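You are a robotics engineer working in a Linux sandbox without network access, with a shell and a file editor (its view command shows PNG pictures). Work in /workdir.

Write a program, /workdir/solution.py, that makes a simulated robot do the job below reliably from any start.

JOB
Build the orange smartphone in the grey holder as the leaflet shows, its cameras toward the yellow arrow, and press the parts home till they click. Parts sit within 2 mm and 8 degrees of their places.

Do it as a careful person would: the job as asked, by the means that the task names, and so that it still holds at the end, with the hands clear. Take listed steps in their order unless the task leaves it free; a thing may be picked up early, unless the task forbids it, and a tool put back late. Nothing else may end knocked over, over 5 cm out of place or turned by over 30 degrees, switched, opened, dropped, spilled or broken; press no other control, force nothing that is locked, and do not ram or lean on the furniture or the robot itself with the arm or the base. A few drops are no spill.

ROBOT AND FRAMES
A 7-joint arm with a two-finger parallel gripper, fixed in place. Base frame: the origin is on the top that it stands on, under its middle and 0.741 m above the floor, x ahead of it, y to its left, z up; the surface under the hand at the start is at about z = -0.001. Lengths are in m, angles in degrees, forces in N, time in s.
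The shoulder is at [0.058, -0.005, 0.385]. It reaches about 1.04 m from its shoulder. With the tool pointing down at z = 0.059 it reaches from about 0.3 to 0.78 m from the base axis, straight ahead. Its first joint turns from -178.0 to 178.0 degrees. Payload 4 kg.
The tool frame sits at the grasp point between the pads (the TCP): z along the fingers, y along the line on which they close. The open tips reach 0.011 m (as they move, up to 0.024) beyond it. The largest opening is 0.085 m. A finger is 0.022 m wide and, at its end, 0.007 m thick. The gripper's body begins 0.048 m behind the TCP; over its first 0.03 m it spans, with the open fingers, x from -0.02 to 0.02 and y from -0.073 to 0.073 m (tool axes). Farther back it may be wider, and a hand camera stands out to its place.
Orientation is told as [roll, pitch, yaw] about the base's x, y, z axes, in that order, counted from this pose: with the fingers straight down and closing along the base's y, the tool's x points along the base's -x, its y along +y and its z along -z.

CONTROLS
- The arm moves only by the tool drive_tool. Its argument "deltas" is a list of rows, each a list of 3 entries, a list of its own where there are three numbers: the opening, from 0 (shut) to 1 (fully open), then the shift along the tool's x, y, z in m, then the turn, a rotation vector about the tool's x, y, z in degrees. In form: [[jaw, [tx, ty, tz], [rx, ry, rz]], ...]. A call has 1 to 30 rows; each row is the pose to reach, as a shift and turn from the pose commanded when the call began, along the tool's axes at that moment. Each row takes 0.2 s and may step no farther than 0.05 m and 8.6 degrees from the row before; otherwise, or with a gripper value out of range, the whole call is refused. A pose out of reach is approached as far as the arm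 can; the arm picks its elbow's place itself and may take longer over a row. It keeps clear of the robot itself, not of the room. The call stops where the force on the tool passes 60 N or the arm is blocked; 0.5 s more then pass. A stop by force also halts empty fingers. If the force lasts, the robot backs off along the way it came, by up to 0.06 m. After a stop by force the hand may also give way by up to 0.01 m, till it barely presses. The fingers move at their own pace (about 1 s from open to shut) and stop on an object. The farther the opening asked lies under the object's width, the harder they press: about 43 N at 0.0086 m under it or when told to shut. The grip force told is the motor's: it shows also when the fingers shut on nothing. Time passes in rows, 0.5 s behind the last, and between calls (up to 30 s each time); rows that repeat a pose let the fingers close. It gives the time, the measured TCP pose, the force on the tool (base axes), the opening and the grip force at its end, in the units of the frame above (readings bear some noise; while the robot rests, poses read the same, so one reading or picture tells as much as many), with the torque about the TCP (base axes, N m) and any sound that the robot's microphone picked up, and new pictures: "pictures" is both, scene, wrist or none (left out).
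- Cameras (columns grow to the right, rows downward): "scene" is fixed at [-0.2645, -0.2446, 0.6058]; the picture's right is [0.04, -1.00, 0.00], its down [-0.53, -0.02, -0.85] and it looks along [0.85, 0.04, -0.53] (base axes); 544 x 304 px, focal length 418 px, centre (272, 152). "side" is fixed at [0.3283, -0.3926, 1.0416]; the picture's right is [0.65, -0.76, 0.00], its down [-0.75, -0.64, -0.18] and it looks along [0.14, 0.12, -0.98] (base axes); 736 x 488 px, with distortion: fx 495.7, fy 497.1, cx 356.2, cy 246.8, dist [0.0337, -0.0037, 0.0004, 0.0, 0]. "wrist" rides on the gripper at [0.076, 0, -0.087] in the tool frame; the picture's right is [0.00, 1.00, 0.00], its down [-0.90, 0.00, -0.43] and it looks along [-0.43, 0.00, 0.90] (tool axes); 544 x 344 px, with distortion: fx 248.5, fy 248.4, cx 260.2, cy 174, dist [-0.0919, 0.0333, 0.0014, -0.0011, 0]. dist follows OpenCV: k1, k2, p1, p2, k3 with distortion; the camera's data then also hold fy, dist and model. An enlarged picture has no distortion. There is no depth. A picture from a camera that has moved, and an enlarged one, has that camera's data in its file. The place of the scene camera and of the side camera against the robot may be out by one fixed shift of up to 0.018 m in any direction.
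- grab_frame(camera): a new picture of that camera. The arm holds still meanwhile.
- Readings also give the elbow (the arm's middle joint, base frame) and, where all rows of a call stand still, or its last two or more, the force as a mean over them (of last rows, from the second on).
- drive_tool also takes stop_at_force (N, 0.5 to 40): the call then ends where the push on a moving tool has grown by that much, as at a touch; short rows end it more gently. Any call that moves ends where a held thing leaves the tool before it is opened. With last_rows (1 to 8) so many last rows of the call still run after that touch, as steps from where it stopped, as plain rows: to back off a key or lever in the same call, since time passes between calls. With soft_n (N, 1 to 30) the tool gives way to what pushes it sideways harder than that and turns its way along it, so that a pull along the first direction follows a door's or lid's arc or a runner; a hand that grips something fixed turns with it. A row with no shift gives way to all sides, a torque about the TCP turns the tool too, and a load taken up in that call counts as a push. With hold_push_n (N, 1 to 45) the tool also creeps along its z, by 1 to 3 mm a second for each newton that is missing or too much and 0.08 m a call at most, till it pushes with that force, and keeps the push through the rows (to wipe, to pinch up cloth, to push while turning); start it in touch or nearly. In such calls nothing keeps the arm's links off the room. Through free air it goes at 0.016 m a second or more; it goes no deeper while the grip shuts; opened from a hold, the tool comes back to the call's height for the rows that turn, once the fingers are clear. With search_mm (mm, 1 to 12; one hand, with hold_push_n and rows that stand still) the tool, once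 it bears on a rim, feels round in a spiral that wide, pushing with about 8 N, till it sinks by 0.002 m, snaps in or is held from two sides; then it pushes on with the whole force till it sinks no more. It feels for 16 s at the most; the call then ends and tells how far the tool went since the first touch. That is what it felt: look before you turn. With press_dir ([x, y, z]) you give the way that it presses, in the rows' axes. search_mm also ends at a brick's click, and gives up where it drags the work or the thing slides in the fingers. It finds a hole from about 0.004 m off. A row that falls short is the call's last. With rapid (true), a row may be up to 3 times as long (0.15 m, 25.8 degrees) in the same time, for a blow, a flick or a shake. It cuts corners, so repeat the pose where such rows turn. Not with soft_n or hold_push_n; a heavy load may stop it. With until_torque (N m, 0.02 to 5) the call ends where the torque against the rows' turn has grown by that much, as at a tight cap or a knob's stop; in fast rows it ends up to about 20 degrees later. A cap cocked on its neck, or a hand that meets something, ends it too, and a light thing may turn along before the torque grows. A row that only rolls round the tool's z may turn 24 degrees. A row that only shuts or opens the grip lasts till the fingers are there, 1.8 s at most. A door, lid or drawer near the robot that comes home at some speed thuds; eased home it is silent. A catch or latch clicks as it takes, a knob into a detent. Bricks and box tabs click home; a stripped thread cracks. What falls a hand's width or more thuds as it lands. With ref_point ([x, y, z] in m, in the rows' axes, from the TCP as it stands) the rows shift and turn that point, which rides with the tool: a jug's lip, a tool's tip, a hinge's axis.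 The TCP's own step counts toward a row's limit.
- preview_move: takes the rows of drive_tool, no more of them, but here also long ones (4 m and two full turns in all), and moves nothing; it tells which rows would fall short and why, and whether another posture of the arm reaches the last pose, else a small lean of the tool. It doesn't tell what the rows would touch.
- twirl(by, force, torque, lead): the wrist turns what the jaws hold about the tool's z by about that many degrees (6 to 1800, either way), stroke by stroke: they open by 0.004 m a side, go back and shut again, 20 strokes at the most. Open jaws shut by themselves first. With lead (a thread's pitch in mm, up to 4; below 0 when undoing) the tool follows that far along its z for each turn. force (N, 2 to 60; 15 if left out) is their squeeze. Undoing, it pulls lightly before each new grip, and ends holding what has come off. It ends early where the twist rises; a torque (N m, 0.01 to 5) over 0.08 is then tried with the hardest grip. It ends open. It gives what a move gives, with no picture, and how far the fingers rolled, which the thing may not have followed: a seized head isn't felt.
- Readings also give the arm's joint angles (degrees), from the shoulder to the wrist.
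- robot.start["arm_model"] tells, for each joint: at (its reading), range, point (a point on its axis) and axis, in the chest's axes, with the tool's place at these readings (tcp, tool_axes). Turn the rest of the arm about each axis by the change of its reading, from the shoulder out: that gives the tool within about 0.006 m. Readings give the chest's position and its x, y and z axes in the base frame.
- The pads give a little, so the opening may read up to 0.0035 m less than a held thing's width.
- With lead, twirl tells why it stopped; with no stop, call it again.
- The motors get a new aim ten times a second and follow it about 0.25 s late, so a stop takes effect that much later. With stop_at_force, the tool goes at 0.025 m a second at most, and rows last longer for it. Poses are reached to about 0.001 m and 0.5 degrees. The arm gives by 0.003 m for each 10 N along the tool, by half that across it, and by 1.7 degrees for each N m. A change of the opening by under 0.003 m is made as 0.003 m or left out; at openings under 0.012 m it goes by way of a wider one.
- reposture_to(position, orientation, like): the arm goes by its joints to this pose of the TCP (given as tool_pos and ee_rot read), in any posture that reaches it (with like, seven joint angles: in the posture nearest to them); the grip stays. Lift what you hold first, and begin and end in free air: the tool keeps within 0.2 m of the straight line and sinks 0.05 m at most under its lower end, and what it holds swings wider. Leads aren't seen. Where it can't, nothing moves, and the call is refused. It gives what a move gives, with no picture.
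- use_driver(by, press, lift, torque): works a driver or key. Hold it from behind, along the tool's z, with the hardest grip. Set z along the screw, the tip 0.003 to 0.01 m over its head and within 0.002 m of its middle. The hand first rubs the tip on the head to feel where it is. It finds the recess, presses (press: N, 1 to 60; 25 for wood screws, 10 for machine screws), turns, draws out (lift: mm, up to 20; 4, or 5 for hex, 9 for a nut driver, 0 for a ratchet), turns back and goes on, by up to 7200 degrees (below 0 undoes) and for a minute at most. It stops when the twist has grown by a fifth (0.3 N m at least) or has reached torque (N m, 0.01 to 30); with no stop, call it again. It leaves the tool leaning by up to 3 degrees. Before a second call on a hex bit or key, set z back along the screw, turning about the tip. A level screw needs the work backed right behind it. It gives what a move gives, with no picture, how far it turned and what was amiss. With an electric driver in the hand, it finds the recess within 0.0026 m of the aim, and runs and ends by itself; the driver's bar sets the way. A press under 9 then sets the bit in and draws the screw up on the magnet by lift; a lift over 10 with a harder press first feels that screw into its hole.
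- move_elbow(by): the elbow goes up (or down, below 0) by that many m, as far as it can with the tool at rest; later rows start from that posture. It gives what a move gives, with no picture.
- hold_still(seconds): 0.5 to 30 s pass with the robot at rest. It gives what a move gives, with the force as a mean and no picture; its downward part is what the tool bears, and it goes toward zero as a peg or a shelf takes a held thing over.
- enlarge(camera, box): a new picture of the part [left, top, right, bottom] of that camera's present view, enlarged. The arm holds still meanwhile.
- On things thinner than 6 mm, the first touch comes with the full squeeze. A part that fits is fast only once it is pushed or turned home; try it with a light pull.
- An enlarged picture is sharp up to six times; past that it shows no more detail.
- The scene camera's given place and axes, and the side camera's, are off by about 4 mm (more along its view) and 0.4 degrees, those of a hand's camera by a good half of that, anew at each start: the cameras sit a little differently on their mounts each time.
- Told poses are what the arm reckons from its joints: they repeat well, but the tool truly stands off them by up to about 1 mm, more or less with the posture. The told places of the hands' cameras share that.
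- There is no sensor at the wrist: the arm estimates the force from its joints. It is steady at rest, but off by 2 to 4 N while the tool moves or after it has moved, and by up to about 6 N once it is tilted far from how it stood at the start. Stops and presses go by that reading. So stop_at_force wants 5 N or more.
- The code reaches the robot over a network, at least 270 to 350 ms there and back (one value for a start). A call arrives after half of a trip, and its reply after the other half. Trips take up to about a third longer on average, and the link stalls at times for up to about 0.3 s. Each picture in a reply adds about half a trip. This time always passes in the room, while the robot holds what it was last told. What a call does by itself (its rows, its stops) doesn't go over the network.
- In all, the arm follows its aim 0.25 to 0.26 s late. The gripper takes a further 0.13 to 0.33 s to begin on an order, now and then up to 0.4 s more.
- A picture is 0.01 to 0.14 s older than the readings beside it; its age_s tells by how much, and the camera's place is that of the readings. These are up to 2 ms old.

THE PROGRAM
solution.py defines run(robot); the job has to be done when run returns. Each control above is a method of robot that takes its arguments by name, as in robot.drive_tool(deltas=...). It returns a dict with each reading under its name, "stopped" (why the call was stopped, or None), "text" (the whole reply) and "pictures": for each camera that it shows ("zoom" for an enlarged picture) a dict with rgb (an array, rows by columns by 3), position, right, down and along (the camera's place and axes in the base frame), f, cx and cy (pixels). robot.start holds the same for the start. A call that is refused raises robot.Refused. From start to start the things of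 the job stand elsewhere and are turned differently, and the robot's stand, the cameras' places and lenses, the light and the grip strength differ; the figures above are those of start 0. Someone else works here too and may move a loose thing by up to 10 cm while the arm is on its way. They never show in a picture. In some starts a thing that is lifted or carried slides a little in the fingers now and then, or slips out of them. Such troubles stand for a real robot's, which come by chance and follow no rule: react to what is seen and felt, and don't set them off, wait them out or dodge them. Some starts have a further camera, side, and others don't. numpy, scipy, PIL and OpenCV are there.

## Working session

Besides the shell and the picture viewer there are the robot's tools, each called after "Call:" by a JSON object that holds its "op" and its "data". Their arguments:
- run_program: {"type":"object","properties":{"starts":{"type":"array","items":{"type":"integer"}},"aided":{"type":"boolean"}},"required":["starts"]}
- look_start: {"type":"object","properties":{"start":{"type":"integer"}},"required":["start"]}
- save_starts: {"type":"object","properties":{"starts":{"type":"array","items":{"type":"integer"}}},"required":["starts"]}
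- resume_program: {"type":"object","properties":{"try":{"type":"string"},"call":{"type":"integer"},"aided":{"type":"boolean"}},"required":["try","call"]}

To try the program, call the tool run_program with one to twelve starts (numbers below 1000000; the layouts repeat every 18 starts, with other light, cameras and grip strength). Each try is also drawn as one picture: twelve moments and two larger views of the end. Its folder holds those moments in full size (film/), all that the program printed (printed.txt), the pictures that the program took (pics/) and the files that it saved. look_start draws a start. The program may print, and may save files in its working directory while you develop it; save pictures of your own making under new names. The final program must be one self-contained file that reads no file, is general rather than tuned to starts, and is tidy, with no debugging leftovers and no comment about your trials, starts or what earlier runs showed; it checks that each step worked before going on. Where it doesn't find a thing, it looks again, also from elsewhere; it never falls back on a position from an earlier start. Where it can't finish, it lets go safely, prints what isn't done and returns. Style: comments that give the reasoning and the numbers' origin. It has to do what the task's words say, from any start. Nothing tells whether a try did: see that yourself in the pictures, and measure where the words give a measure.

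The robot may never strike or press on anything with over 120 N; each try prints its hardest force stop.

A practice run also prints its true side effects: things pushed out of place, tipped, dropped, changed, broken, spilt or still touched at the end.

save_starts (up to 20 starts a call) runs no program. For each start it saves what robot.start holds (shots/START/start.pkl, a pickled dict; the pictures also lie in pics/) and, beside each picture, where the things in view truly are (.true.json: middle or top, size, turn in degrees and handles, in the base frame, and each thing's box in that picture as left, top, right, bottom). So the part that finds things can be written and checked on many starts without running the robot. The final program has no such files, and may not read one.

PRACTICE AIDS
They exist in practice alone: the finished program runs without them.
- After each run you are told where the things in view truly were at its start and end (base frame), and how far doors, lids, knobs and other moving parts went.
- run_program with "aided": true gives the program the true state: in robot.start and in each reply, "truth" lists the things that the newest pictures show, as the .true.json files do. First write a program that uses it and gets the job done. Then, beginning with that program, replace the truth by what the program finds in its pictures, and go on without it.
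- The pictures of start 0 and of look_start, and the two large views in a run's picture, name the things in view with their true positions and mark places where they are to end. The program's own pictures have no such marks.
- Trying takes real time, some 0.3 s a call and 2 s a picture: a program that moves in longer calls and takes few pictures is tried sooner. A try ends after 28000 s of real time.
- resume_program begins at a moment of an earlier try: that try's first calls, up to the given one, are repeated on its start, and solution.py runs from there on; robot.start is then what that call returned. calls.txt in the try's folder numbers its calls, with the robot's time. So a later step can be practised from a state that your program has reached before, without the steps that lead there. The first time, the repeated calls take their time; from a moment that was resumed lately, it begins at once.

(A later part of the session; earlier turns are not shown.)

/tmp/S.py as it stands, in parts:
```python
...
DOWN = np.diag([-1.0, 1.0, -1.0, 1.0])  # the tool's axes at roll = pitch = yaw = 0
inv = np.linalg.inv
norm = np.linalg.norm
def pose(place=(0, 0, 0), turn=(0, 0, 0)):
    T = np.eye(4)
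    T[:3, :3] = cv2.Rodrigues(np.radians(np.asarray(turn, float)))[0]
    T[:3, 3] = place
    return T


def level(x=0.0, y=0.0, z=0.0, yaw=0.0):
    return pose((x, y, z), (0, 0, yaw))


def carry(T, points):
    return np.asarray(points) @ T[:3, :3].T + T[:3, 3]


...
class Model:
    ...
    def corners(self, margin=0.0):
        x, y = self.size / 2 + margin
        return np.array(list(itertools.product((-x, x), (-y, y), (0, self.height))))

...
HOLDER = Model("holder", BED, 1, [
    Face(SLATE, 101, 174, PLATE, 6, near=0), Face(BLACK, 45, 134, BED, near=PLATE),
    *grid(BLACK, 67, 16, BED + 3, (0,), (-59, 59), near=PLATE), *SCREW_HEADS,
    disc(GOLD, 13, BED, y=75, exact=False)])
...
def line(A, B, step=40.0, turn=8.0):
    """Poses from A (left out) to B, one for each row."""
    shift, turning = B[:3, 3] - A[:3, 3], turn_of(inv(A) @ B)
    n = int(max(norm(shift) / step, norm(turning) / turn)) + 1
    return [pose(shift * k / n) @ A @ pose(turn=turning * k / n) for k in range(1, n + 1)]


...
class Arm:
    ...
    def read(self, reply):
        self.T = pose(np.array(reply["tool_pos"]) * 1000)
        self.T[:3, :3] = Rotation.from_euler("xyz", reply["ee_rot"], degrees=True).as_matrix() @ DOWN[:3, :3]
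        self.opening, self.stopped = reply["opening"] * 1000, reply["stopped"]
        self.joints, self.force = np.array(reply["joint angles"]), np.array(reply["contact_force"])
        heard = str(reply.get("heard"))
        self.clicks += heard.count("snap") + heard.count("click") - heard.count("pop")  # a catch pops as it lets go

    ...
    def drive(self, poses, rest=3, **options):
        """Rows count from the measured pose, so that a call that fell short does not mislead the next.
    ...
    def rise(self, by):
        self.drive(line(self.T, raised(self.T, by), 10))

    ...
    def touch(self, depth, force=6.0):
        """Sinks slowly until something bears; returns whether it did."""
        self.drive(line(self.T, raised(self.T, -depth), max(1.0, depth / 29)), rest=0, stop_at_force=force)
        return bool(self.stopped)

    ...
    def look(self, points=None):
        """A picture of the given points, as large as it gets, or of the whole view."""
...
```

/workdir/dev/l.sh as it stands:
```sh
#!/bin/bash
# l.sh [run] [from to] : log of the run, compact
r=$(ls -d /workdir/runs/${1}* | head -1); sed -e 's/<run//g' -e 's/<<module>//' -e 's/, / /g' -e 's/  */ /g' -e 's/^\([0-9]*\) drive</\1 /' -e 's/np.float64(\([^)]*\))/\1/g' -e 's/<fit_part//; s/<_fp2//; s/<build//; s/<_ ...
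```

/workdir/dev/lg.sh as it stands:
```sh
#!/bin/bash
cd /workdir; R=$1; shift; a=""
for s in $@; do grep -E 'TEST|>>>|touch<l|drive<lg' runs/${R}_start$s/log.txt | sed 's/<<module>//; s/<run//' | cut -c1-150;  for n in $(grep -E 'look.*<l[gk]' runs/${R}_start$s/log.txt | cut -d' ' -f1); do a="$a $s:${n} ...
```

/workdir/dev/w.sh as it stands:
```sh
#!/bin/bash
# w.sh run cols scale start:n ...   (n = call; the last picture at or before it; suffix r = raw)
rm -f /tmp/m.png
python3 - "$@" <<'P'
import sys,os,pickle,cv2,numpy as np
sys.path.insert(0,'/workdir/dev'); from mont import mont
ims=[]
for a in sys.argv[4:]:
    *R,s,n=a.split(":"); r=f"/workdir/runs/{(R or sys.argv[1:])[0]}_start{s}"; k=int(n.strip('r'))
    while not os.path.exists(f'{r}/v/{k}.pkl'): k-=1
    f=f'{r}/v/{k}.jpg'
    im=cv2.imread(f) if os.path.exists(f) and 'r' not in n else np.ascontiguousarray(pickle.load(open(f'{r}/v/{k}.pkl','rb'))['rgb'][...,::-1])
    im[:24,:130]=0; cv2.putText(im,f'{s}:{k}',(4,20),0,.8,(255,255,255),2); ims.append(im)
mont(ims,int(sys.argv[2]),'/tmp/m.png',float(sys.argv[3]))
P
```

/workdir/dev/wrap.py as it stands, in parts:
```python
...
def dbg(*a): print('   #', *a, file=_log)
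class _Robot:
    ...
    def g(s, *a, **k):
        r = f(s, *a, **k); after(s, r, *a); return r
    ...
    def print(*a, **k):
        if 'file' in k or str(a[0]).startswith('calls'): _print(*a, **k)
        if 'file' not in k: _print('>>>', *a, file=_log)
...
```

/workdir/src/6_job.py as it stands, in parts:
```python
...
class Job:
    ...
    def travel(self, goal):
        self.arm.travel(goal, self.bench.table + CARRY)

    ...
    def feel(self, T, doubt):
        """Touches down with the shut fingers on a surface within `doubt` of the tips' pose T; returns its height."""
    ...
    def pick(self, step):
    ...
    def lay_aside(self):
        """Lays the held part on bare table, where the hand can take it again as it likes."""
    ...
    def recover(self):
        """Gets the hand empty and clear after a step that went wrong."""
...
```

```bash
cd /workdir && dev/l.sh 052_start10 52 61 | cut -c1-200; sed -i 's/< 17 and/< 10 and/' dev/e16.txt
```

```text
52 look<examine<g<approach<pick {box: [165 166 360 289]}
 # readings 52 [(0.98 0 [333.41 -276.21 8.05 -128.56 2.62]) (0.98 0 [333.41 -276.21 8.06 -128.56 2.63])]
 # RES examine 52 0 [333.41 -276.21 8.05 -128.56 2.62]
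 # RES plan wide bracket 0 [333.41 -276.21 8.05 -128.56 2.62] (w 21 yaw 0 shift 15.6 lean 50 foot 0 turn tip50 doubts 5)
53 follow<pick 7 t 91.1 [317.6 -296.3 34.9] [0.7 49.7 -127.9] F [-1.5 0.4 -1.1] o 26.0 0.1 
54 touch<pick 22 {stop_at_force: 6.0} t 94.5 [317.8 -296.2 25.6] [0.6 49.8 -128.0] F [-2.0 1.5 0.7] o 26.0 0.3 row 13 
55 jog<settle<pick 6 t 96.5 [317.7 -296.4 30.7] [0.7 49.7 -127.9] F [-1.0 1.3 -0.8] o 26.0 0.0 
56 jog<settle<pick 6 t 98.5 [317.6 -296.4 30.3] [0.7 49.7 -127.9] F [-0.4 0.5 -0.9] o 26.0 0.1 
57 grip<pick 1 t 100.0 [317.7 -296.4 30.3] [0.7 49.7 -127.9] F [-0.4 0.4 -0.9] o 22.8 0.1 
58 grip<pick 1 t 101.9 [316.9 -296.7 30.9] [0.9 49.8 -127.9] F [-2.1 0.5 1.9] o 20.7 49.3 
59 pick<_run 9 t 104.5 [317.2 -296.4 69.6] [0.8 49.8 -127.9] F [-0.3 0.0 -1.1] o 20.7 49.6 
60 follow<travel<travel<lg 28 t 114.7 [403.0 -67.5 71.1] [-0.1 20.1 175.0] F [-1.2 0.1 -3.0] o 9.7 0.0 [-51 66 -54 143 -51 -54 70] row 18: the held thing left the tool; t 
>>> the arm stopped in row 18: the held thing left the tool; the commanded pose is now the measured one

 # Traceback (most recent call last):
 File "<string>" line 16 in <module>
 File "solution.py" line 1446 in lay_aside
 arm.travel(raised(place @ hand 14) bench.table + CARRY + fall)
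 ~~~~~~~~~~^^^^^^^^^^^^^^^^^^^^^^^^^^^^^^^^^^^^^^^^^^^^^^^^^^^^^^
 File "<string>" line 5 in tr
_path>.Got: [[ 0.25 -0.9 -0.36 301.52]
 [ -0.52 -0.43 0.74 164.33]
 [ -0.82 0. -0.57 58.57]
 [ 0. 0. 0. 1. ]]

During handling of the above exception another exception occurred:

Traceback (most recent call last):
 File "solution.py" line 1805 in run
 try: _run(_Robot(robot))
 ~~~~^^^^^^^^^^^^^^^
 File "solution.py" line 1797 in _run
 _run0(robot)
 ~~~~~^^^^^^^
 File "solution.py" line 1684 in run
 exec(open(/workdir/dev/e16.txt).read() globals() | locals())
 ~~~~^^^^^^^^^^^^^^^^^^^^^^^^^^^^^^^^^^^^^^^^^^^^^^^^^^^^^^^^^^^
 File "<string>" line 18 in <module>
 File "<string>" line 10 in lg
 File "solution.py" line 1174 in travel
 self.arm.travel(goal self.bench.table + CARRY)
 ~~~~~~~~~~~~~~~^^^^^^^^^^^^^^^^^^^^^^^^^^^^^^^^
 File "solution.py" line 732 in travel
 if not self.follow(path) or not self.holds() and (abs(self.joints[2]) > 40 or abs(self.joints[4]) > 100):
 ~~~~~~~~~~~^^^^^^
 File "solution.py" line 691 in follow
 self.drive(path[1:])
 ~~~~~~~~~~^^^^^^^^^^
 File "solution.py" line 681 in drive
 self.command("drive_tool" bool(options) deltas=rows **options)
 ~~~~~~~~~~~~^^^^^^^^^^^^^^^^^^^^^^^^^^^^^^^^^^^^^^^^^^^^^^^^^^^^^
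 File "solution.py" line 638 in command
 raise Trouble(f"the arm {self.stopped}")
_path>.Trouble: the arm stopped in row 18: the held thing left the tool; the commanded pose is now the measured one

>>> calls 60 real 95 cpu 14
```

Call:
{"op": "run_program", "data": {"starts": [28]}}

```text
start 28: the program ran to its end; ended at 109 s after 65 calls; force stops 0; side effects: ph top bracket is still touched; picture: runs/053_start28/film.png
truly, at the start (base frame, m): small phone frame middle [0.422, 0.079, 0.009], turned -144.0 degrees; phone earpiece middle [0.552, -0.049, 0.009], turned -144.0 degrees; headphone jack middle [0.625, 0.004, 0.009], turned -144.0 degrees; sim reader middle [0.514, 0.078, 0.009], turned -144.0 degrees; memory card reader middle [0.551, 0.105, 0.009], turned -144.0 degrees; vibration motor middle [0.482, 0.123, 0.009], turned -144.0 degrees; phone loudspeaker middle [0.256, -0.144, 0.009], turned -138.0 degrees; rear camera middle [0.515, -0.076, 0.01], turned -144.0 degrees; front camera middle [0.59, -0.022, 0.009], turned -144.0 degrees; small main board middle [0.494, -0.017, 0.008], turned -144.0 degrees; large shield middle [0.551, 0.025, 0.008], turned -144.0 degrees; small shield middle [0.591, 0.054, 0.008], turned -144.0 degrees; charging port board middle [0.483, 0.186, 0.009], turned -144.0 degrees; small phone battery middle [0.201, -0.093, 0.009], turned -138.0 degrees; wide board bracket middle [0.334, -0.276, 0.007], turned -129.0 degrees; narrow antenna bracket middle [0.34, -0.27, 0.006], turned -138.0 degrees
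truly, at the end (base frame, m): small phone frame middle [0.422, 0.079, 0.009], turned -144.0 degrees; phone earpiece middle [0.552, -0.049, 0.009], turned -144.0 degrees; headphone jack middle [0.625, 0.004, 0.009], turned -144.0 degrees; sim reader middle [0.514, 0.078, 0.009], turned -144.0 degrees; memory card reader middle [0.551, 0.105, 0.009], turned -144.0 degrees; vibration motor middle [0.482, 0.123, 0.009], turned -144.0 degrees; phone loudspeaker middle [0.256, -0.144, 0.009], turned -138.0 degrees; rear camera middle [0.515, -0.076, 0.01], turned -144.0 degrees; front camera middle [0.59, -0.022, 0.009], turned -144.0 degrees; small main board middle [0.494, -0.017, 0.008], turned -144.0 degrees; large shield middle [0.551, 0.025, 0.008], turned -144.0 degrees; small shield middle [0.591, 0.054, 0.008], turned -144.0 degrees; charging port board middle [0.483, 0.186, 0.009], turned -144.0 degrees; small phone battery middle [0.201, -0.093, 0.009], turned -138.0 degrees; wide board bracket middle [0.334, -0.275, 0.048], turned -128.0 degrees; narrow antenna bracket middle [0.341, -0.269, 0.046], turned -138.0 degrees
calls 65 real 87 cpu 16
```

```bash
cd /workdir && dev/lg.sh 053 28; grep -E 'grip<pick|RES plan' runs/053_start28/log.txt | cut -c1-170
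```

```text
>>> there is no room to lay the wide bracket down
>>> 
>>> calls 65 real 87 cpu 16
   # RES plan wide bracket 0 [334.68, -275.5, 7.16, -128.31, 0.0] ('w', 21, 'yaw', 0, 'shift', 7.8, 'lean', 50, 'foot 0', 'turn', 'tip50', 'doubts', 5)
   # RES plan wide bracket 0 [333.54, -275.81, 6.77, -128.69, 2.92] ('w', 21, 'yaw', 0, 'shift', 7.8, 'lean', 50, 'foot 0', 'turn', 'tip50', 'doubts', 5)
63 drive<grip<pick<<module><run 1  t 105.1 [322.1, -289.1, 28.6] [1.2, 50.0, -128.0] F [-2.1, 2.0, 4.4] o 22.4 0.1   
64 drive<grip<pick<<module><run 1  t 106.5 [321.9, -289.4, 28.8] [1.2, 50.0, -128.0] F [-3.3, 1.4, 6.7] o 20.7 35.9   Traceback (most recent call last):
  File "<stdin>", line 10, in <module>
  File "/workdir/dev/mont.py", line 3, in mont
    h=max(i.shape[0] for i in ims); w=max(i.shape[1] for i in ims)
ValueError: max() iterable argument is empty
```

View /tmp/m.png

```text
The path /tmp/m.png does not exist. Please provide a valid path.
```

```bash
cd /workdir && python3 - <<'E'
s=open('dev/e16.txt').read()
s=s[:s.index('try:')]+'''job.pick(step); lg(level(300,150,50,83.7) @ pose(turn=(0,-55,0)) @ DOWN)
'''
open('dev/e16.txt','w').write(s)
E
```

```text
(no output)
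```

Call:
{"op": "run_program", "data": {"starts": [28]}}

```text
start 28: the program ran to its end; ended at 93 s after 53 calls; force stops 0; side effects: none; picture: runs/054_start28/film.png
truly, at the start (base frame, m): small phone frame middle [0.422, 0.079, 0.009], turned -144.0 degrees; phone earpiece middle [0.552, -0.049, 0.009], turned -144.0 degrees; headphone jack middle [0.625, 0.004, 0.009], turned -144.0 degrees; sim reader middle [0.514, 0.078, 0.009], turned -144.0 degrees; memory card reader middle [0.551, 0.105, 0.009], turned -144.0 degrees; vibration motor middle [0.482, 0.123, 0.009], turned -144.0 degrees; phone loudspeaker middle [0.256, -0.144, 0.009], turned -138.0 degrees; rear camera middle [0.515, -0.076, 0.01], turned -144.0 degrees; front camera middle [0.59, -0.022, 0.009], turned -144.0 degrees; small main board middle [0.494, -0.017, 0.008], turned -144.0 degrees; large shield middle [0.551, 0.025, 0.008], turned -144.0 degrees; small shield middle [0.591, 0.054, 0.008], turned -144.0 degrees; charging port board middle [0.483, 0.186, 0.009], turned -144.0 degrees; small phone battery middle [0.201, -0.093, 0.009], turned -138.0 degrees; wide board bracket middle [0.334, -0.276, 0.007], turned -129.0 degrees; narrow antenna bracket middle [0.34, -0.27, 0.006], turned -138.0 degrees
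truly, at the end (base frame, m): small phone frame middle [0.422, 0.079, 0.009], turned -144.0 degrees; phone earpiece middle [0.552, -0.049, 0.009], turned -144.0 degrees; headphone jack middle [0.625, 0.004, 0.009], turned -144.0 degrees; sim reader middle [0.514, 0.078, 0.009], turned -144.0 degrees; memory card reader middle [0.551, 0.105, 0.009], turned -144.0 degrees; vibration motor middle [0.482, 0.123, 0.009], turned -144.0 degrees; phone loudspeaker middle [0.256, -0.144, 0.009], turned -138.0 degrees; rear camera middle [0.515, -0.076, 0.01], turned -144.0 degrees; front camera middle [0.59, -0.022, 0.009], turned -144.0 degrees; small main board middle [0.494, -0.017, 0.008], turned -144.0 degrees; large shield middle [0.551, 0.025, 0.008], turned -144.0 degrees; small shield middle [0.591, 0.054, 0.008], turned -144.0 degrees; charging port board middle [0.483, 0.186, 0.009], turned -144.0 degrees; small phone battery middle [0.201, -0.093, 0.009], turned -138.0 degrees; wide board bracket middle [0.357, -0.115, 0.008], turned 130.0 degrees; narrow antenna bracket middle [0.365, -0.123, 0.009], turned 140.0 degrees
calls 53 real 78 cpu 8
```

```bash
cd /workdir && dev/lg.sh 054 28; grep -E 'grip<pick|RES plan' runs/054_start28/log.txt | cut -c1-170
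```

```text
>>> the arm stopped in row 18: the held thing left the tool; the commanded pose is now the measured one
>>> calls 53 real 78 cpu 8
   # RES plan wide bracket 0 [335.04, -275.33, 7.26, -128.17, 0.0] ('w', 21, 'yaw', 0, 'shift', 7.8, 'lean', 50, 'foot 0', 'turn', 'tip50', 'doubts', 5)
   # RES plan wide bracket 0 [333.67, -275.83, 6.94, -128.78, 3.26] ('w', 21, 'yaw', 0, 'shift', 7.8, 'lean', 50, 'foot 0', 'turn', 'tip50', 'doubts', 5)
50 drive<grip<pick<<module><run 1  t 84.4 [322.7, -289.5, 28.7] [0.8, 50.1, -127.9] F [-1.9, 1.2, 2.0] o 22.4 0.0   
51 drive<grip<pick<<module><run 1  t 85.8 [322.5, -290.0, 29.2] [0.8, 50.1, -127.9] F [-3.8, 0.9, 6.5] o 20.7 35.4   Traceback (most recent call last):
  File "<stdin>", line 10, in <module>
  File "/workdir/dev/mont.py", line 3, in mont
    h=max(i.shape[0] for i in ims); w=max(i.shape[1] for i in ims)
ValueError: max() iterable argument is empty
```

View /tmp/m.png

```text
The path /tmp/m.png does not exist. Please provide a valid path.
```

```bash
cd /workdir && sed -i 's/job.travel(raised(at(75), 15))/arm.travel(raised(at(75), 15), 125)/' dev/e16.txt
```

```text
(no output)
```

Call:
{"op": "run_program", "data": {"starts": [28]}}

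```text
start 28: the program ran to its end; ended at 154 s after 85 calls; force stops 0; side effects: none; picture: runs/055_start28/film.png
truly, at the start (base frame, m): small phone frame middle [0.422, 0.079, 0.009], turned -144.0 degrees; phone earpiece middle [0.552, -0.049, 0.009], turned -144.0 degrees; headphone jack middle [0.625, 0.004, 0.009], turned -144.0 degrees; sim reader middle [0.514, 0.078, 0.009], turned -144.0 degrees; memory card reader middle [0.551, 0.105, 0.009], turned -144.0 degrees; vibration motor middle [0.482, 0.123, 0.009], turned -144.0 degrees; phone loudspeaker middle [0.256, -0.144, 0.009], turned -138.0 degrees; rear camera middle [0.515, -0.076, 0.01], turned -144.0 degrees; front camera middle [0.59, -0.022, 0.009], turned -144.0 degrees; small main board middle [0.494, -0.017, 0.008], turned -144.0 degrees; large shield middle [0.551, 0.025, 0.008], turned -144.0 degrees; small shield middle [0.591, 0.054, 0.008], turned -144.0 degrees; charging port board middle [0.483, 0.186, 0.009], turned -144.0 degrees; small phone battery middle [0.201, -0.093, 0.009], turned -138.0 degrees; wide board bracket middle [0.334, -0.276, 0.007], turned -129.0 degrees; narrow antenna bracket middle [0.34, -0.27, 0.006], turned -138.0 degrees
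truly, at the end (base frame, m): small phone frame middle [0.422, 0.079, 0.009], turned -144.0 degrees; phone earpiece middle [0.552, -0.049, 0.009], turned -144.0 degrees; headphone jack middle [0.625, 0.004, 0.009], turned -144.0 degrees; sim reader middle [0.514, 0.078, 0.009], turned -144.0 degrees; memory card reader middle [0.551, 0.105, 0.009], turned -144.0 degrees; vibration motor middle [0.482, 0.123, 0.009], turned -144.0 degrees; phone loudspeaker middle [0.256, -0.144, 0.009], turned -138.0 degrees; rear camera middle [0.515, -0.076, 0.01], turned -144.0 degrees; front camera middle [0.59, -0.022, 0.009], turned -144.0 degrees; small main board middle [0.494, -0.017, 0.008], turned -144.0 degrees; large shield middle [0.551, 0.025, 0.008], turned -144.0 degrees; small shield middle [0.591, 0.054, 0.008], turned -144.0 degrees; charging port board middle [0.483, 0.186, 0.009], turned -144.0 degrees; small phone battery middle [0.201, -0.093, 0.009], turned -138.0 degrees; wide board bracket middle [0.315, 0.194, -0.001], turned 96.0 degrees; narrow antenna bracket middle [0.315, 0.18, -0.002], turned 86.0 degrees
calls 85 real 120 cpu 9
```

```bash
cd /workdir && dev/lg.sh 055 28
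```

```text
68 drive<lg<_run 10 {'stop_at_force': 15} t 115.1 [304.2, 189.7, 48.3] [0.1, -4.8, 83.7] F [-1.4, 3.1, 1.9] o 20.7 36.0   
70 drive<lg<_run 10 {'stop_at_force': 15} t 118.4 [302.6, 168.2, 47.4] [0.1, -30.2, 83.8] F [-1.5, 1.7, 2.9] o 20.7 35.5   
72 drive<lg<_run 7 {'stop_at_force': 15} t 121.0 [301.2, 158.8, 44.1] [-0.1, -42.7, 83.3] F [-1.3, 2.5, 3.5] o 21.1 35.9   
74 drive<lg<_run 7 {'stop_at_force': 15} t 122.9 [299.3, 151.4, 38.7] [-0.2, -53.7, 83.8] F [-3.5, 1.6, 1.8] o 11.6 0.1  row 4: the held thing left th
83 drive<touch<lg 25 {'stop_at_force': 6.0} t 150.1 [308.4, 224.3, 26.6] [-0.3, 50.1, 83.5] F [0.3, 2.9, 6.4] o 11.6 0.0  row 13: the force on the too
>>> 
>>> calls 85 real 120 cpu 9
```

View /tmp/m.png

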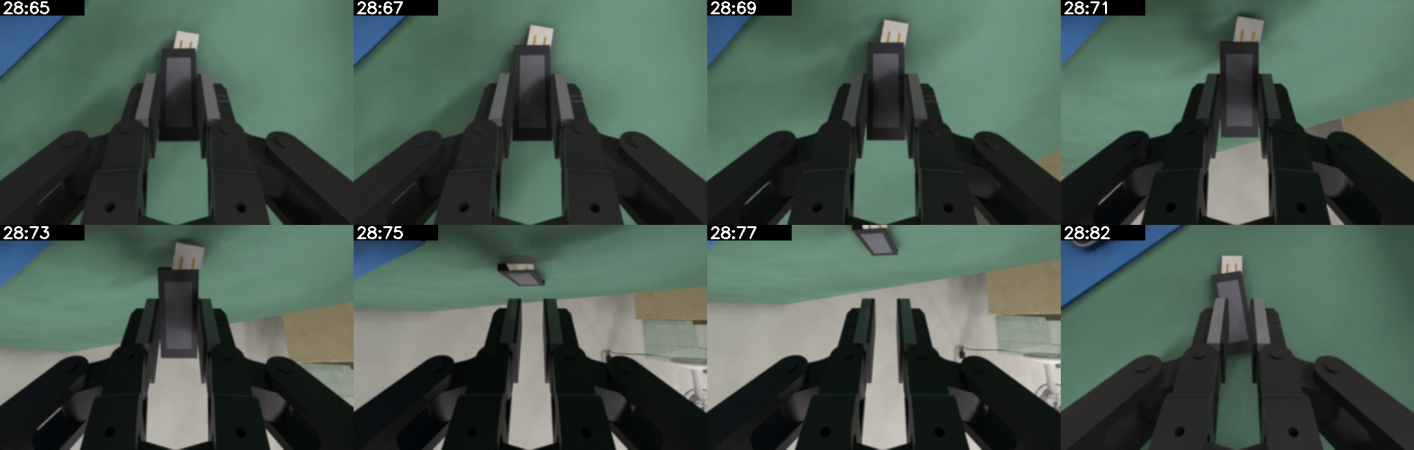

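```bash
cd /workdir && python3 -c "import mujoco" 2>&1 | tail -1; cat > dev/e16.txt <<'E'
_g = job.grips
job.grips = lambda p, l: ((g, c) for g, c in _g(p, l) if g.width < 30 and 12 < g.T[0, 3] < 18 and g.T[0,0] < 0)
def lk(): arm.look(carry(arm.T @ job.hold.T @ level(-15), part.corners(8)))
def lg():
    hold = job.hold; yaw, side = 90, 1
    out, along = HOLDER.size[::-1] / 2 if yaw % 180 else HOLDER.size / 2
    A, B = (job.at[HOLDER] @ level(yaw=yaw) @ level(out + 26.6 + 2, side * (along + s), 8) @ pose(turn=(0, -3, 0)) @ inv(hold.T) for s in (14, -18))
    job.travel(A); arm.touch(15); arm.rise(2.5); lk(); dz = arm.T[2, 3] - A[2, 3]
    for k in range(14):
        arm.drive([pose((B - A)[:3, 3] / 10) @ arm.T], rest=2)
        if k % 2: lk()
        if norm(arm.force) > 35: break
    arm.rise(30)
    job.lay_aside()
try:
    job.pick(step); lg()
except Trouble as t: print(t); job.recover()
E
```

```text
(no output)
```

Call:
{"op": "run_program", "data": {"starts": [10]}}

```text
start 10: the program ran to its end; ended at 145 s after 88 calls; force stops 0; side effects: none; picture: runs/056_start10/film.png
truly, at the start (base frame, m): small phone frame middle [0.422, 0.079, 0.011], turned -144.0 degrees; phone earpiece middle [0.552, -0.049, 0.011], turned -144.0 degrees; headphone jack middle [0.625, 0.004, 0.011], turned -144.0 degrees; sim reader middle [0.514, 0.078, 0.011], turned -144.0 degrees; memory card reader middle [0.551, 0.105, 0.011], turned -144.0 degrees; vibration motor middle [0.482, 0.123, 0.011], turned -144.0 degrees; phone loudspeaker middle [0.256, -0.144, 0.011], turned -138.0 degrees; rear camera middle [0.515, -0.076, 0.012], turned -144.0 degrees; front camera middle [0.59, -0.022, 0.011], turned -144.0 degrees; small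 main board middle [0.494, -0.017, 0.01], turned -144.0 degrees; large shield middle [0.551, 0.025, 0.011], turned -144.0 degrees; small shield middle [0.591, 0.054, 0.011], turned -144.0 degrees; charging port board middle [0.483, 0.186, 0.011], turned -144.0 degrees; small phone battery middle [0.201, -0.093, 0.011], turned -138.0 degrees; wide board bracket middle [0.334, -0.276, 0.009], turned -129.0 degrees; narrow antenna bracket middle [0.34, -0.27, 0.008], turned -138.0 degrees
truly, at the end (base frame, m): small phone frame middle [0.422, 0.079, 0.011], turned -144.0 degrees; phone earpiece middle [0.552, -0.049, 0.011], turned -144.0 degrees; headphone jack middle [0.625, 0.004, 0.011], turned -144.0 degrees; sim reader middle [0.514, 0.078, 0.011], turned -144.0 degrees; memory card reader middle [0.551, 0.105, 0.011], turned -144.0 degrees; vibration motor middle [0.482, 0.123, 0.011], turned -144.0 degrees; phone loudspeaker middle [0.256, -0.144, 0.011], turned -138.0 degrees; rear camera middle [0.515, -0.076, 0.012], turned -144.0 degrees; front camera middle [0.59, -0.022, 0.011], turned -144.0 degrees; small main board middle [0.494, -0.017, 0.01], turned -144.0 degrees; large shield middle [0.551, 0.025, 0.011], turned -144.0 degrees; small shield middle [0.591, 0.054, 0.011], turned -144.0 degrees; charging port board middle [0.483, 0.186, 0.011], turned -144.0 degrees; small phone battery middle [0.201, -0.093, 0.011], turned -138.0 degrees; wide board bracket middle [0.481, -0.172, 0.001], turned -127.0 degrees; narrow antenna bracket middle [0.491, -0.164, 0.0], turned -139.0 degrees
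calls 88 real 140 cpu 12
```

```bash
cd /workdir && dev/lg.sh 056 10
```

```text
59 drive<touch<lg 16 {'stop_at_force': 6.0} t 102.3 [514.2, -135.2, 26.1] [0.2, -1.0, -45.9] F [-1.7, 1.6, -1.1] o 20.7 49.7  row 8: the force on the 
62 drive<lg<_run 3  t 105.9 [512.6, -137.3, 28.1] [-0.2, -1.3, -45.9] F [-1.2, 1.1, -2.0] o 20.7 49.2   
63 drive<lg<_run 3  t 107.3 [510.3, -139.5, 28.3] [-0.2, -1.3, -45.9] F [-0.7, 1.0, -1.9] o 20.7 49.5   
65 drive<lg<_run 3  t 109.1 [507.5, -142.3, 28.6] [-0.2, -1.3, -45.9] F [0.8, 1.7, -1.1] o 20.7 49.6   
66 drive<lg<_run 3  t 110.5 [506.4, -143.0, 28.6] [0.0, -1.4, -46.1] F [2.3, 2.8, -0.8] o 20.7 49.4   
68 drive<lg<_run 3  t 112.4 [505.1, -144.0, 29.5] [0.2, -1.2, -46.3] F [2.1, 3.5, 0.4] o 21.2 49.6   
69 drive<lg<_run 3  t 113.8 [504.7, -144.3, 29.1] [0.5, -1.2, -46.5] F [4.4, 6.8, -0.4] o 21.2 49.4   
71 drive<lg<_run 3  t 115.6 [504.0, -145.3, 29.6] [0.8, -1.5, -46.8] F [7.9, 8.9, -3.0] o 21.2 49.7   
72 drive<lg<_run 3  t 117.0 [503.4, -146.3, 29.9] [1.0, -1.5, -46.9] F [9.8, 10.1, -1.9] o 21.2 50.3   
74 drive<lg<_run 3  t 118.9 [494.0, -154.6, 29.3] [0.0, -1.1, -46.0] F [2.0, 0.9, 2.4] o 21.2 48.9   
75 drive<lg<_run 3  t 120.3 [491.5, -157.4, 29.2] [-0.2, -1.3, -45.9] F [-1.2, 0.9, -1.7] o 21.2 49.0   
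77 drive<lg<_run 3  t 122.1 [489.8, -159.9, 29.2] [-0.2, -1.3, -45.9] F [-0.9, 1.7, -2.2] o 21.2 49.8   
78 drive<lg<_run 3  t 123.5 [487.3, -161.7, 29.1] [-0.2, -1.3, -45.9] F [-0.9, 1.3, -1.6] o 21.2 50.0   
80 drive<lg<_run 3  t 125.3 [485.2, -164.3, 28.7] [-0.2, -1.3, -45.9] F [-1.1, 1.9, -0.8] o 21.2 49.4   
81 drive<lg<_run 3  t 126.7 [482.3, -166.4, 28.8] [-0.2, -1.3, -45.9] F [-1.5, 1.8, 0.2] o 21.2 49.2   
86 drive<touch<lay_aside<lg 25 {'stop_at_force': 6.0} t 142.0 [471.3, -185.3, 22.7] [0.1, 2.1, -127.3] F [-0.6, -0.4, 0.0] o 21.2 49.2  row 18: the fo
>>> 
>>> calls 88 real 140 cpu 12
```

View /tmp/m.png

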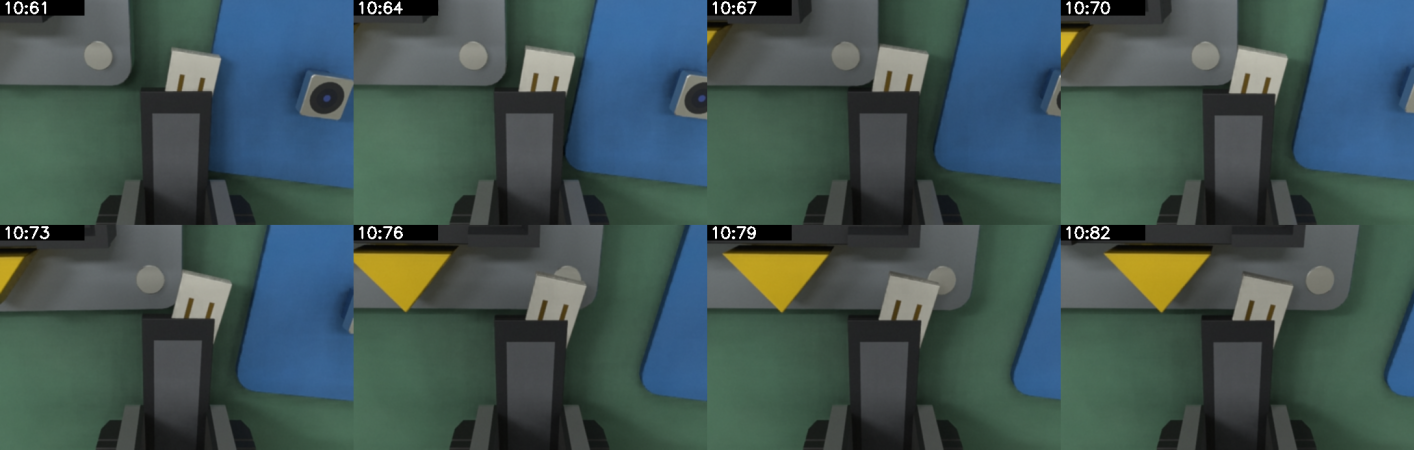

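```bash
cd /workdir && cat > dev/e16.txt <<'E'
_g = job.grips
job.grips = lambda p, l: ((g, c) for g, c in _g(p, l) if g.width < 30 and 12 < g.T[0, 3] < 18 and g.T[0,0] < 0)
def lk(): arm.look(carry(arm.T @ job.hold.T @ level(-15), part.corners(8)))
def lg():
    hold = job.hold; yaw, side = (90, -1) if bench.table > -2.5 else (0, 1)
    out, along = HOLDER.size[::-1] / 2 if yaw % 180 else HOLDER.size / 2
    A, B = (job.at[HOLDER] @ level(yaw=yaw) @ level(out + 26.6 + 2, side * (along + s), 8) @ pose(turn=(0, -3, 0)) @ inv(hold.T) for s in (16, -16))
    job.travel(A); arm.touch(15); lk(); z = arm.T[2, 3] + .4; arm.rise(2.5)
    for k in range(7):
        arm.drive(line(arm.T, pose((B - A)[:3, 3] / 5) @ arm.T, 2), rest=2); lk()
        if norm(arm.force) > 30: break
    arm.rise(30)
    job.lay_aside()
try:
    job.pick(step); lg()
except Trouble as t: print(t); job.recover()
E
```

```text
(no output)
```

Call:
{"op": "run_program", "data": {"starts": [10,28]}}

```text
start 10: the program ran to its end; ended at 141 s after 81 calls; force stops 0; side effects: none; picture: runs/057_start10/film.png
truly, at the start (base frame, m): small phone frame middle [0.422, 0.079, 0.011], turned -144.0 degrees; phone earpiece middle [0.552, -0.049, 0.011], turned -144.0 degrees; headphone jack middle [0.625, 0.004, 0.011], turned -144.0 degrees; sim reader middle [0.514, 0.078, 0.011], turned -144.0 degrees; memory card reader middle [0.551, 0.105, 0.011], turned -144.0 degrees; vibration motor middle [0.482, 0.123, 0.011], turned -144.0 degrees; phone loudspeaker middle [0.256, -0.144, 0.011], turned -138.0 degrees; rear camera middle [0.515, -0.076, 0.012], turned -144.0 degrees; front camera middle [0.59, -0.022, 0.011], turned -144.0 degrees; small main board middle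 [0.494, -0.017, 0.01], turned -144.0 degrees; large shield middle [0.551, 0.025, 0.011], turned -144.0 degrees; small shield middle [0.591, 0.054, 0.011], turned -144.0 degrees; charging port board middle [0.483, 0.186, 0.011], turned -144.0 degrees; small phone battery middle [0.201, -0.093, 0.011], turned -138.0 degrees; wide board bracket middle [0.334, -0.276, 0.009], turned -129.0 degrees; narrow antenna bracket middle [0.34, -0.27, 0.008], turned -138.0 degrees
truly, at the end (base frame, m): small phone frame middle [0.422, 0.079, 0.011], turned -144.0 degrees; phone earpiece middle [0.552, -0.049, 0.011], turned -144.0 degrees; headphone jack middle [0.625, 0.004, 0.011], turned -144.0 degrees; sim reader middle [0.514, 0.078, 0.011], turned -144.0 degrees; memory card reader middle [0.551, 0.105, 0.011], turned -144.0 degrees; vibration motor middle [0.482, 0.123, 0.011], turned -144.0 degrees; phone loudspeaker middle [0.256, -0.144, 0.011], turned -138.0 degrees; rear camera middle [0.515, -0.076, 0.012], turned -144.0 degrees; front camera middle [0.59, -0.022, 0.011], turned -144.0 degrees; small main board middle [0.494, -0.017, 0.01], turned -144.0 degrees; large shield middle [0.551, 0.025, 0.011], turned -144.0 degrees; small shield middle [0.591, 0.054, 0.011], turned -144.0 degrees; charging port board middle [0.483, 0.186, 0.011], turned -144.0 degrees; small phone battery middle [0.201, -0.093, 0.011], turned -138.0 degrees; wide board bracket middle [0.46, -0.193, 0.001], turned -131.0 degrees; narrow antenna bracket middle [0.469, -0.185, 0.0], turned -137.0 degrees
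calls 81 real 128 cpu 14

start 28: the program ran to its end; ended at 139 s after 82 calls; force stops 0; side effects: none; picture: runs/057_start28/film.png
truly, at the start (base frame, m): small phone frame middle [0.422, 0.079, 0.009], turned -144.0 degrees; phone earpiece middle [0.552, -0.049, 0.009], turned -144.0 degrees; headphone jack middle [0.625, 0.004, 0.009], turned -144.0 degrees; sim reader middle [0.514, 0.078, 0.009], turned -144.0 degrees; memory card reader middle [0.551, 0.105, 0.009], turned -144.0 degrees; vibration motor middle [0.482, 0.123, 0.009], turned -144.0 degrees; phone loudspeaker middle [0.256, -0.144, 0.009], turned -138.0 degrees; rear camera middle [0.515, -0.076, 0.01], turned -144.0 degrees; front camera middle [0.59, -0.022, 0.009], turned -144.0 degrees; small main board middle [0.494, -0.017, 0.008], turned -144.0 degrees; large shield middle [0.551, 0.025, 0.008], turned -144.0 degrees; small shield middle [0.591, 0.054, 0.008], turned -144.0 degrees; charging port board middle [0.483, 0.186, 0.009], turned -144.0 degrees; small phone battery middle [0.201, -0.093, 0.009], turned -138.0 degrees; wide board bracket middle [0.334, -0.276, 0.007], turned -129.0 degrees; narrow antenna bracket middle [0.34, -0.27, 0.006], turned -138.0 degrees
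truly, at the end (base frame, m): small phone frame middle [0.422, 0.079, 0.009], turned -144.0 degrees; phone earpiece middle [0.552, -0.049, 0.009], turned -144.0 degrees; headphone jack middle [0.625, 0.004, 0.009], turned -144.0 degrees; sim reader middle [0.514, 0.078, 0.009], turned -144.0 degrees; memory card reader middle [0.551, 0.105, 0.009], turned -144.0 degrees; vibration motor middle [0.482, 0.123, 0.009], turned -144.0 degrees; phone loudspeaker middle [0.256, -0.144, 0.009], turned -138.0 degrees; rear camera middle [0.515, -0.076, 0.01], turned -144.0 degrees; front camera middle [0.59, -0.022, 0.009], turned -144.0 degrees; small main board middle [0.494, -0.017, 0.008], turned -144.0 degrees; large shield middle [0.551, 0.025, 0.008], turned -144.0 degrees; small shield middle [0.591, 0.054, 0.008], turned -144.0 degrees; charging port board middle [0.483, 0.186, 0.009], turned -144.0 degrees; small phone battery middle [0.201, -0.093, 0.009], turned -138.0 degrees; wide board bracket middle [0.438, -0.214, -0.001], turned -134.0 degrees; narrow antenna bracket middle [0.45, -0.204, -0.002], turned -144.0 degrees
calls 82 real 122 cpu 13
```

```bash
cd /workdir && dev/lg.sh 057 10 28
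```

```text
59 drive<touch<lg 16 {'stop_at_force': 6.0} t 100.7 [419.9, -226.4, 23.0] [0.1, -1.1, -46.2] F [-1.1, -0.2, 1.2] o 20.7 39.9  row 10: the force on the
62 drive<lg<_run 6  t 104.7 [422.9, -223.5, 25.0] [-0.2, -1.2, -45.9] F [-4.6, -3.4, -2.8] o 21.2 40.1   
64 drive<lg<_run 6  t 107.2 [424.6, -221.3, 24.5] [-0.7, -1.2, -45.5] F [-7.8, -6.7, -2.1] o 22.1 43.0   
66 drive<lg<_run 6  t 109.7 [433.9, -213.2, 25.5] [0.1, -1.1, -46.2] F [-1.3, 1.4, -1.3] o 21.2 40.3   
68 drive<lg<_run 6  t 112.1 [438.4, -208.3, 25.5] [0.1, -1.1, -46.2] F [-2.6, 0.5, -2.5] o 21.2 40.6   
70 drive<lg<_run 6  t 114.6 [443.4, -203.6, 25.6] [0.1, -1.1, -46.2] F [-2.4, 0.2, -3.2] o 21.2 40.0   
72 drive<lg<_run 6  t 117.0 [447.7, -199.6, 25.6] [0.1, -1.1, -46.2] F [-2.8, 0.3, -1.0] o 21.2 40.7   
74 drive<lg<_run 6  t 119.5 [452.3, -195.3, 25.6] [0.0, -1.1, -46.2] F [-1.9, -0.7, -0.9] o 21.2 40.4   
79 drive<touch<lay_aside<lg 25 {'stop_at_force': 6.0} t 137.6 [449.3, -205.4, 22.6] [-0.2, 2.0, -130.7] F [-2.1, 1.4, 0.2] o 21.2 40.4  row 18: the fo
>>> 
>>> calls 81 real 128 cpu 14
60 drive<touch<lg 16 {'stop_at_force': 6.0} t 101.7 [380.6, -225.3, 23.6] [0.0, -1.5, -136.4] F [-0.3, 3.0, 4.4] o 20.7 36.7  row 8: the force on the 
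63 drive<lg<_run 6  t 105.7 [376.2, -220.7, 26.2] [0.0, -1.5, -136.4] F [-0.8, 2.0, 2.6] o 20.7 36.8   
65 drive<lg<_run 6  t 108.2 [371.9, -216.0, 26.6] [0.0, -1.5, -136.4] F [-1.4, 2.9, 1.3] o 20.7 36.9   
67 drive<lg<_run 6  t 110.6 [369.0, -213.0, 26.9] [0.3, -1.5, -136.8] F [1.1, -1.4, 1.5] o 21.1 37.6   
69 drive<lg<_run 6  t 113.1 [362.5, -207.3, 26.8] [-0.1, -1.5, -136.4] F [-1.6, 2.7, 2.9] o 21.1 36.8   
71 drive<lg<_run 6  t 115.5 [358.6, -202.7, 26.7] [0.0, -1.5, -136.4] F [-1.3, 3.0, 1.6] o 21.1 36.5   
73 drive<lg<_run 6  t 118.0 [354.1, -197.7, 26.4] [0.0, -1.5, -136.4] F [-1.5, 3.0, 2.5] o 21.1 36.1   
75 drive<lg<_run 6  t 120.4 [349.8, -193.0, 26.1] [0.0, -1.5, -136.4] F [0.0, 1.8, 2.6] o 21.1 36.6   
80 drive<touch<lay_aside<lg 25 {'stop_at_force': 6.0} t 135.0 [426.6, -225.5, 20.4] [-0.3, 1.8, -134.3] F [-1.6, 2.4, 2.2] o 21.1 36.8  row 17: the fo
>>> 
>>> calls 82 real 122 cpu 13
```

View /tmp/m.png

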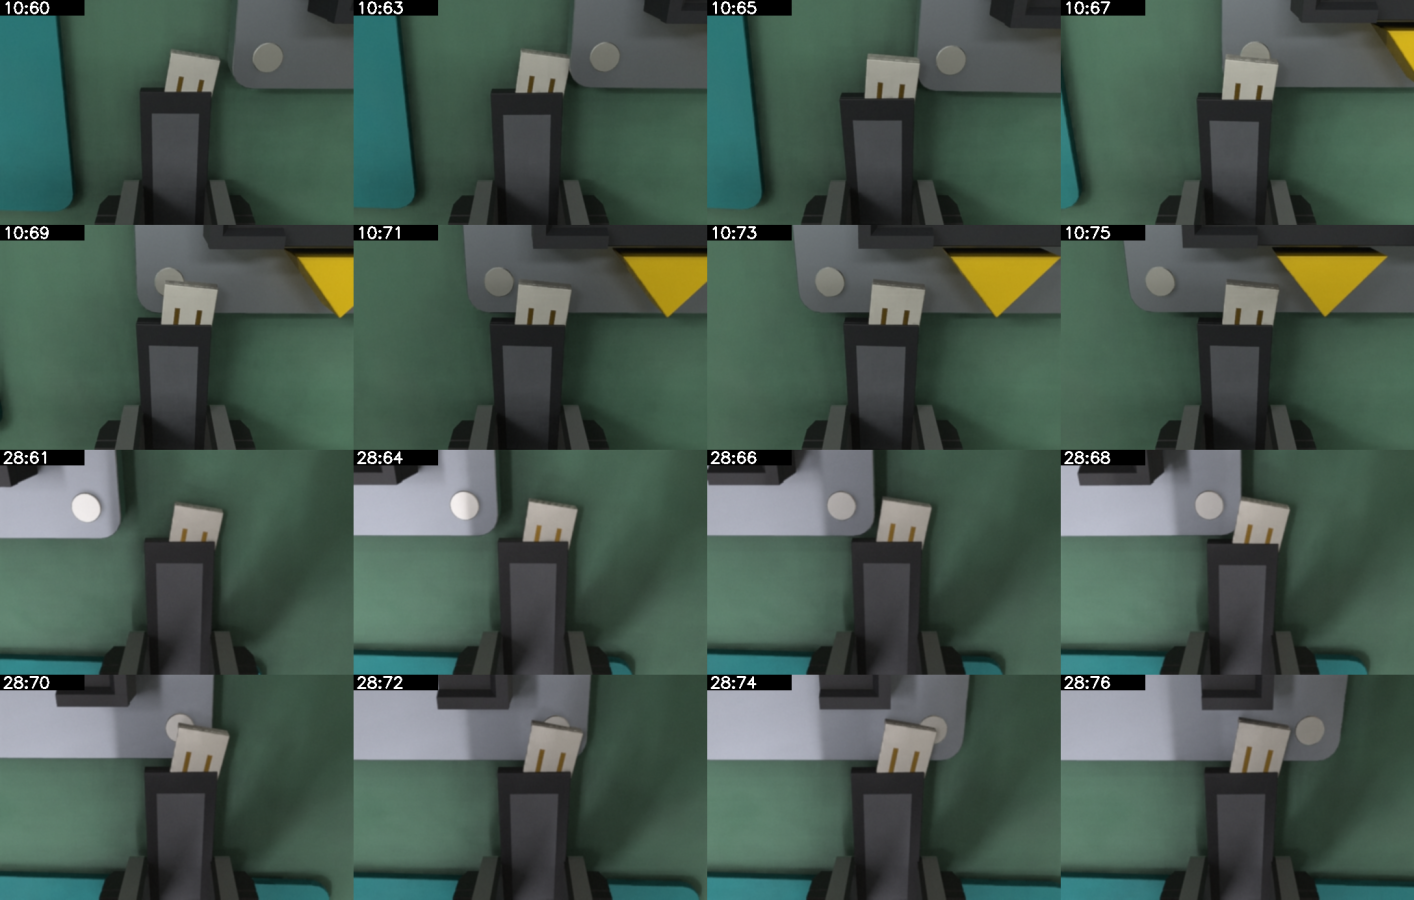

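```bash
cd /workdir && cat > dev/e16.txt <<'E'
_g = job.grips
job.grips = lambda p, l: ((g, c) for g, c in _g(p, l) if g.width < 30 and 12 < g.T[0, 3] < 18 and g.T[0,0] < 0)
def lk(): arm.look(carry(arm.T @ job.hold.T @ level(-15), part.corners(14)))
def lg():
    hold = job.hold; yaw, side = (90, -1) if bench.table > -2.5 else (0, 1)
    out, along = HOLDER.size[::-1] / 2 if yaw % 180 else HOLDER.size / 2
    A, B = (job.at[HOLDER] @ level(yaw=yaw) @ level(out + 26.6 + 2, side * (along + s), 8) @ pose(turn=(0, -2, 0)) @ inv(hold.T) for s in (16, -24))
    job.travel(A); arm.touch(15); lk(); S = arm.T
    for k in (0.5, 0.75, 1):
        arm.drive(line(arm.T, pose((B - A)[:3, 3] * k) @ S, 1.5), rest=2, stop_at_force=30); lk()
    arm.rise(30)
    job.lay_aside()
try:
    job.pick(step); lg()
except Trouble as t: print(t); job.recover()
for x in (44, 62): dbg('TEST', x, job.feel(job.at[HOLDER] @ level(x, 20, 10 * (x < 50), 90), 4) - bench.table)
arm.rise(30)
E
```

```text
(no output)
```

Call:
{"op": "run_program", "data": {"starts": [10,28]}}

```text
start 10: the program ran to its end; ended at 158 s after 82 calls; force stops 0; side effects: none; picture: runs/058_start10/film.png
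truly, at the start (base frame, m): small phone frame middle [0.422, 0.079, 0.011], turned -144.0 degrees; phone earpiece middle [0.552, -0.049, 0.011], turned -144.0 degrees; headphone jack middle [0.625, 0.004, 0.011], turned -144.0 degrees; sim reader middle [0.514, 0.078, 0.011], turned -144.0 degrees; memory card reader middle [0.551, 0.105, 0.011], turned -144.0 degrees; vibration motor middle [0.482, 0.123, 0.011], turned -144.0 degrees; phone loudspeaker middle [0.256, -0.144, 0.011], turned -138.0 degrees; rear camera middle [0.515, -0.076, 0.012], turned -144.0 degrees; front camera middle [0.59, -0.022, 0.011], turned -144.0 degrees; small main board middle [0.494, -0.017, 0.01], turned -144.0 degrees; large shield middle [0.551, 0.025, 0.011], turned -144.0 degrees; small shield middle [0.591, 0.054, 0.011], turned -144.0 degrees; charging port board middle [0.483, 0.186, 0.011], turned -144.0 degrees; small phone battery middle [0.201, -0.093, 0.011], turned -138.0 degrees; wide board bracket middle [0.334, -0.276, 0.009], turned -129.0 degrees; narrow antenna bracket middle [0.34, -0.27, 0.008], turned -138.0 degrees
truly, at the end (base frame, m): small phone frame middle [0.422, 0.079, 0.011], turned -144.0 degrees; phone earpiece middle [0.552, -0.049, 0.011], turned -144.0 degrees; headphone jack middle [0.625, 0.004, 0.011], turned -144.0 degrees; sim reader middle [0.514, 0.078, 0.011], turned -144.0 degrees; memory card reader middle [0.551, 0.105, 0.011], turned -144.0 degrees; vibration motor middle [0.482, 0.123, 0.011], turned -144.0 degrees; phone loudspeaker middle [0.256, -0.144, 0.011], turned -138.0 degrees; rear camera middle [0.515, -0.076, 0.012], turned -144.0 degrees; front camera middle [0.59, -0.022, 0.011], turned -144.0 degrees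; small main board middle [0.494, -0.017, 0.01], turned -144.0 degrees; large shield middle [0.551, 0.025, 0.011], turned -144.0 degrees; small shield middle [0.591, 0.054, 0.011], turned -144.0 degrees; charging port board middle [0.483, 0.186, 0.011], turned -144.0 degrees; small phone battery middle [0.201, -0.093, 0.011], turned -138.0 degrees; wide board bracket middle [0.45, -0.203, 0.001], turned -132.0 degrees; narrow antenna bracket middle [0.46, -0.196, 0.0], turned -137.0 degrees
calls 82 real 129 cpu 12

start 28: the program ran to its end; ended at 144 s after 75 calls; force stops 0; side effects: none; picture: runs/058_start28/film.png
truly, at the start (base frame, m): small phone frame middle [0.422, 0.079, 0.009], turned -144.0 degrees; phone earpiece middle [0.552, -0.049, 0.009], turned -144.0 degrees; headphone jack middle [0.625, 0.004, 0.009], turned -144.0 degrees; sim reader middle [0.514, 0.078, 0.009], turned -144.0 degrees; memory card reader middle [0.551, 0.105, 0.009], turned -144.0 degrees; vibration motor middle [0.482, 0.123, 0.009], turned -144.0 degrees; phone loudspeaker middle [0.256, -0.144, 0.009], turned -138.0 degrees; rear camera middle [0.515, -0.076, 0.01], turned -144.0 degrees; front camera middle [0.59, -0.022, 0.009], turned -144.0 degrees; small main board middle [0.494, -0.017, 0.008], turned -144.0 degrees; large shield middle [0.551, 0.025, 0.008], turned -144.0 degrees; small shield middle [0.591, 0.054, 0.008], turned -144.0 degrees; charging port board middle [0.483, 0.186, 0.009], turned -144.0 degrees; small phone battery middle [0.201, -0.093, 0.009], turned -138.0 degrees; wide board bracket middle [0.334, -0.276, 0.007], turned -129.0 degrees; narrow antenna bracket middle [0.34, -0.27, 0.006], turned -138.0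 degrees
truly, at the end (base frame, m): small phone frame middle [0.422, 0.079, 0.009], turned -144.0 degrees; phone earpiece middle [0.552, -0.049, 0.009], turned -144.0 degrees; headphone jack middle [0.625, 0.004, 0.009], turned -144.0 degrees; sim reader middle [0.514, 0.078, 0.009], turned -144.0 degrees; memory card reader middle [0.551, 0.105, 0.009], turned -144.0 degrees; vibration motor middle [0.482, 0.123, 0.009], turned -144.0 degrees; phone loudspeaker middle [0.256, -0.144, 0.009], turned -138.0 degrees; rear camera middle [0.515, -0.076, 0.01], turned -144.0 degrees; front camera middle [0.59, -0.022, 0.009], turned -144.0 degrees; small main board middle [0.494, -0.017, 0.008], turned -144.0 degrees; large shield middle [0.551, 0.025, 0.008], turned -144.0 degrees; small shield middle [0.591, 0.054, 0.008], turned -144.0 degrees; charging port board middle [0.483, 0.186, 0.009], turned -144.0 degrees; small phone battery middle [0.2, -0.093, 0.009], turned -138.0 degrees; wide board bracket middle [0.096, -0.269, -0.001], turned -162.0 degrees; narrow antenna bracket middle [0.111, -0.266, -0.002], turned -171.0 degrees
calls 75 real 124 cpu 13
```

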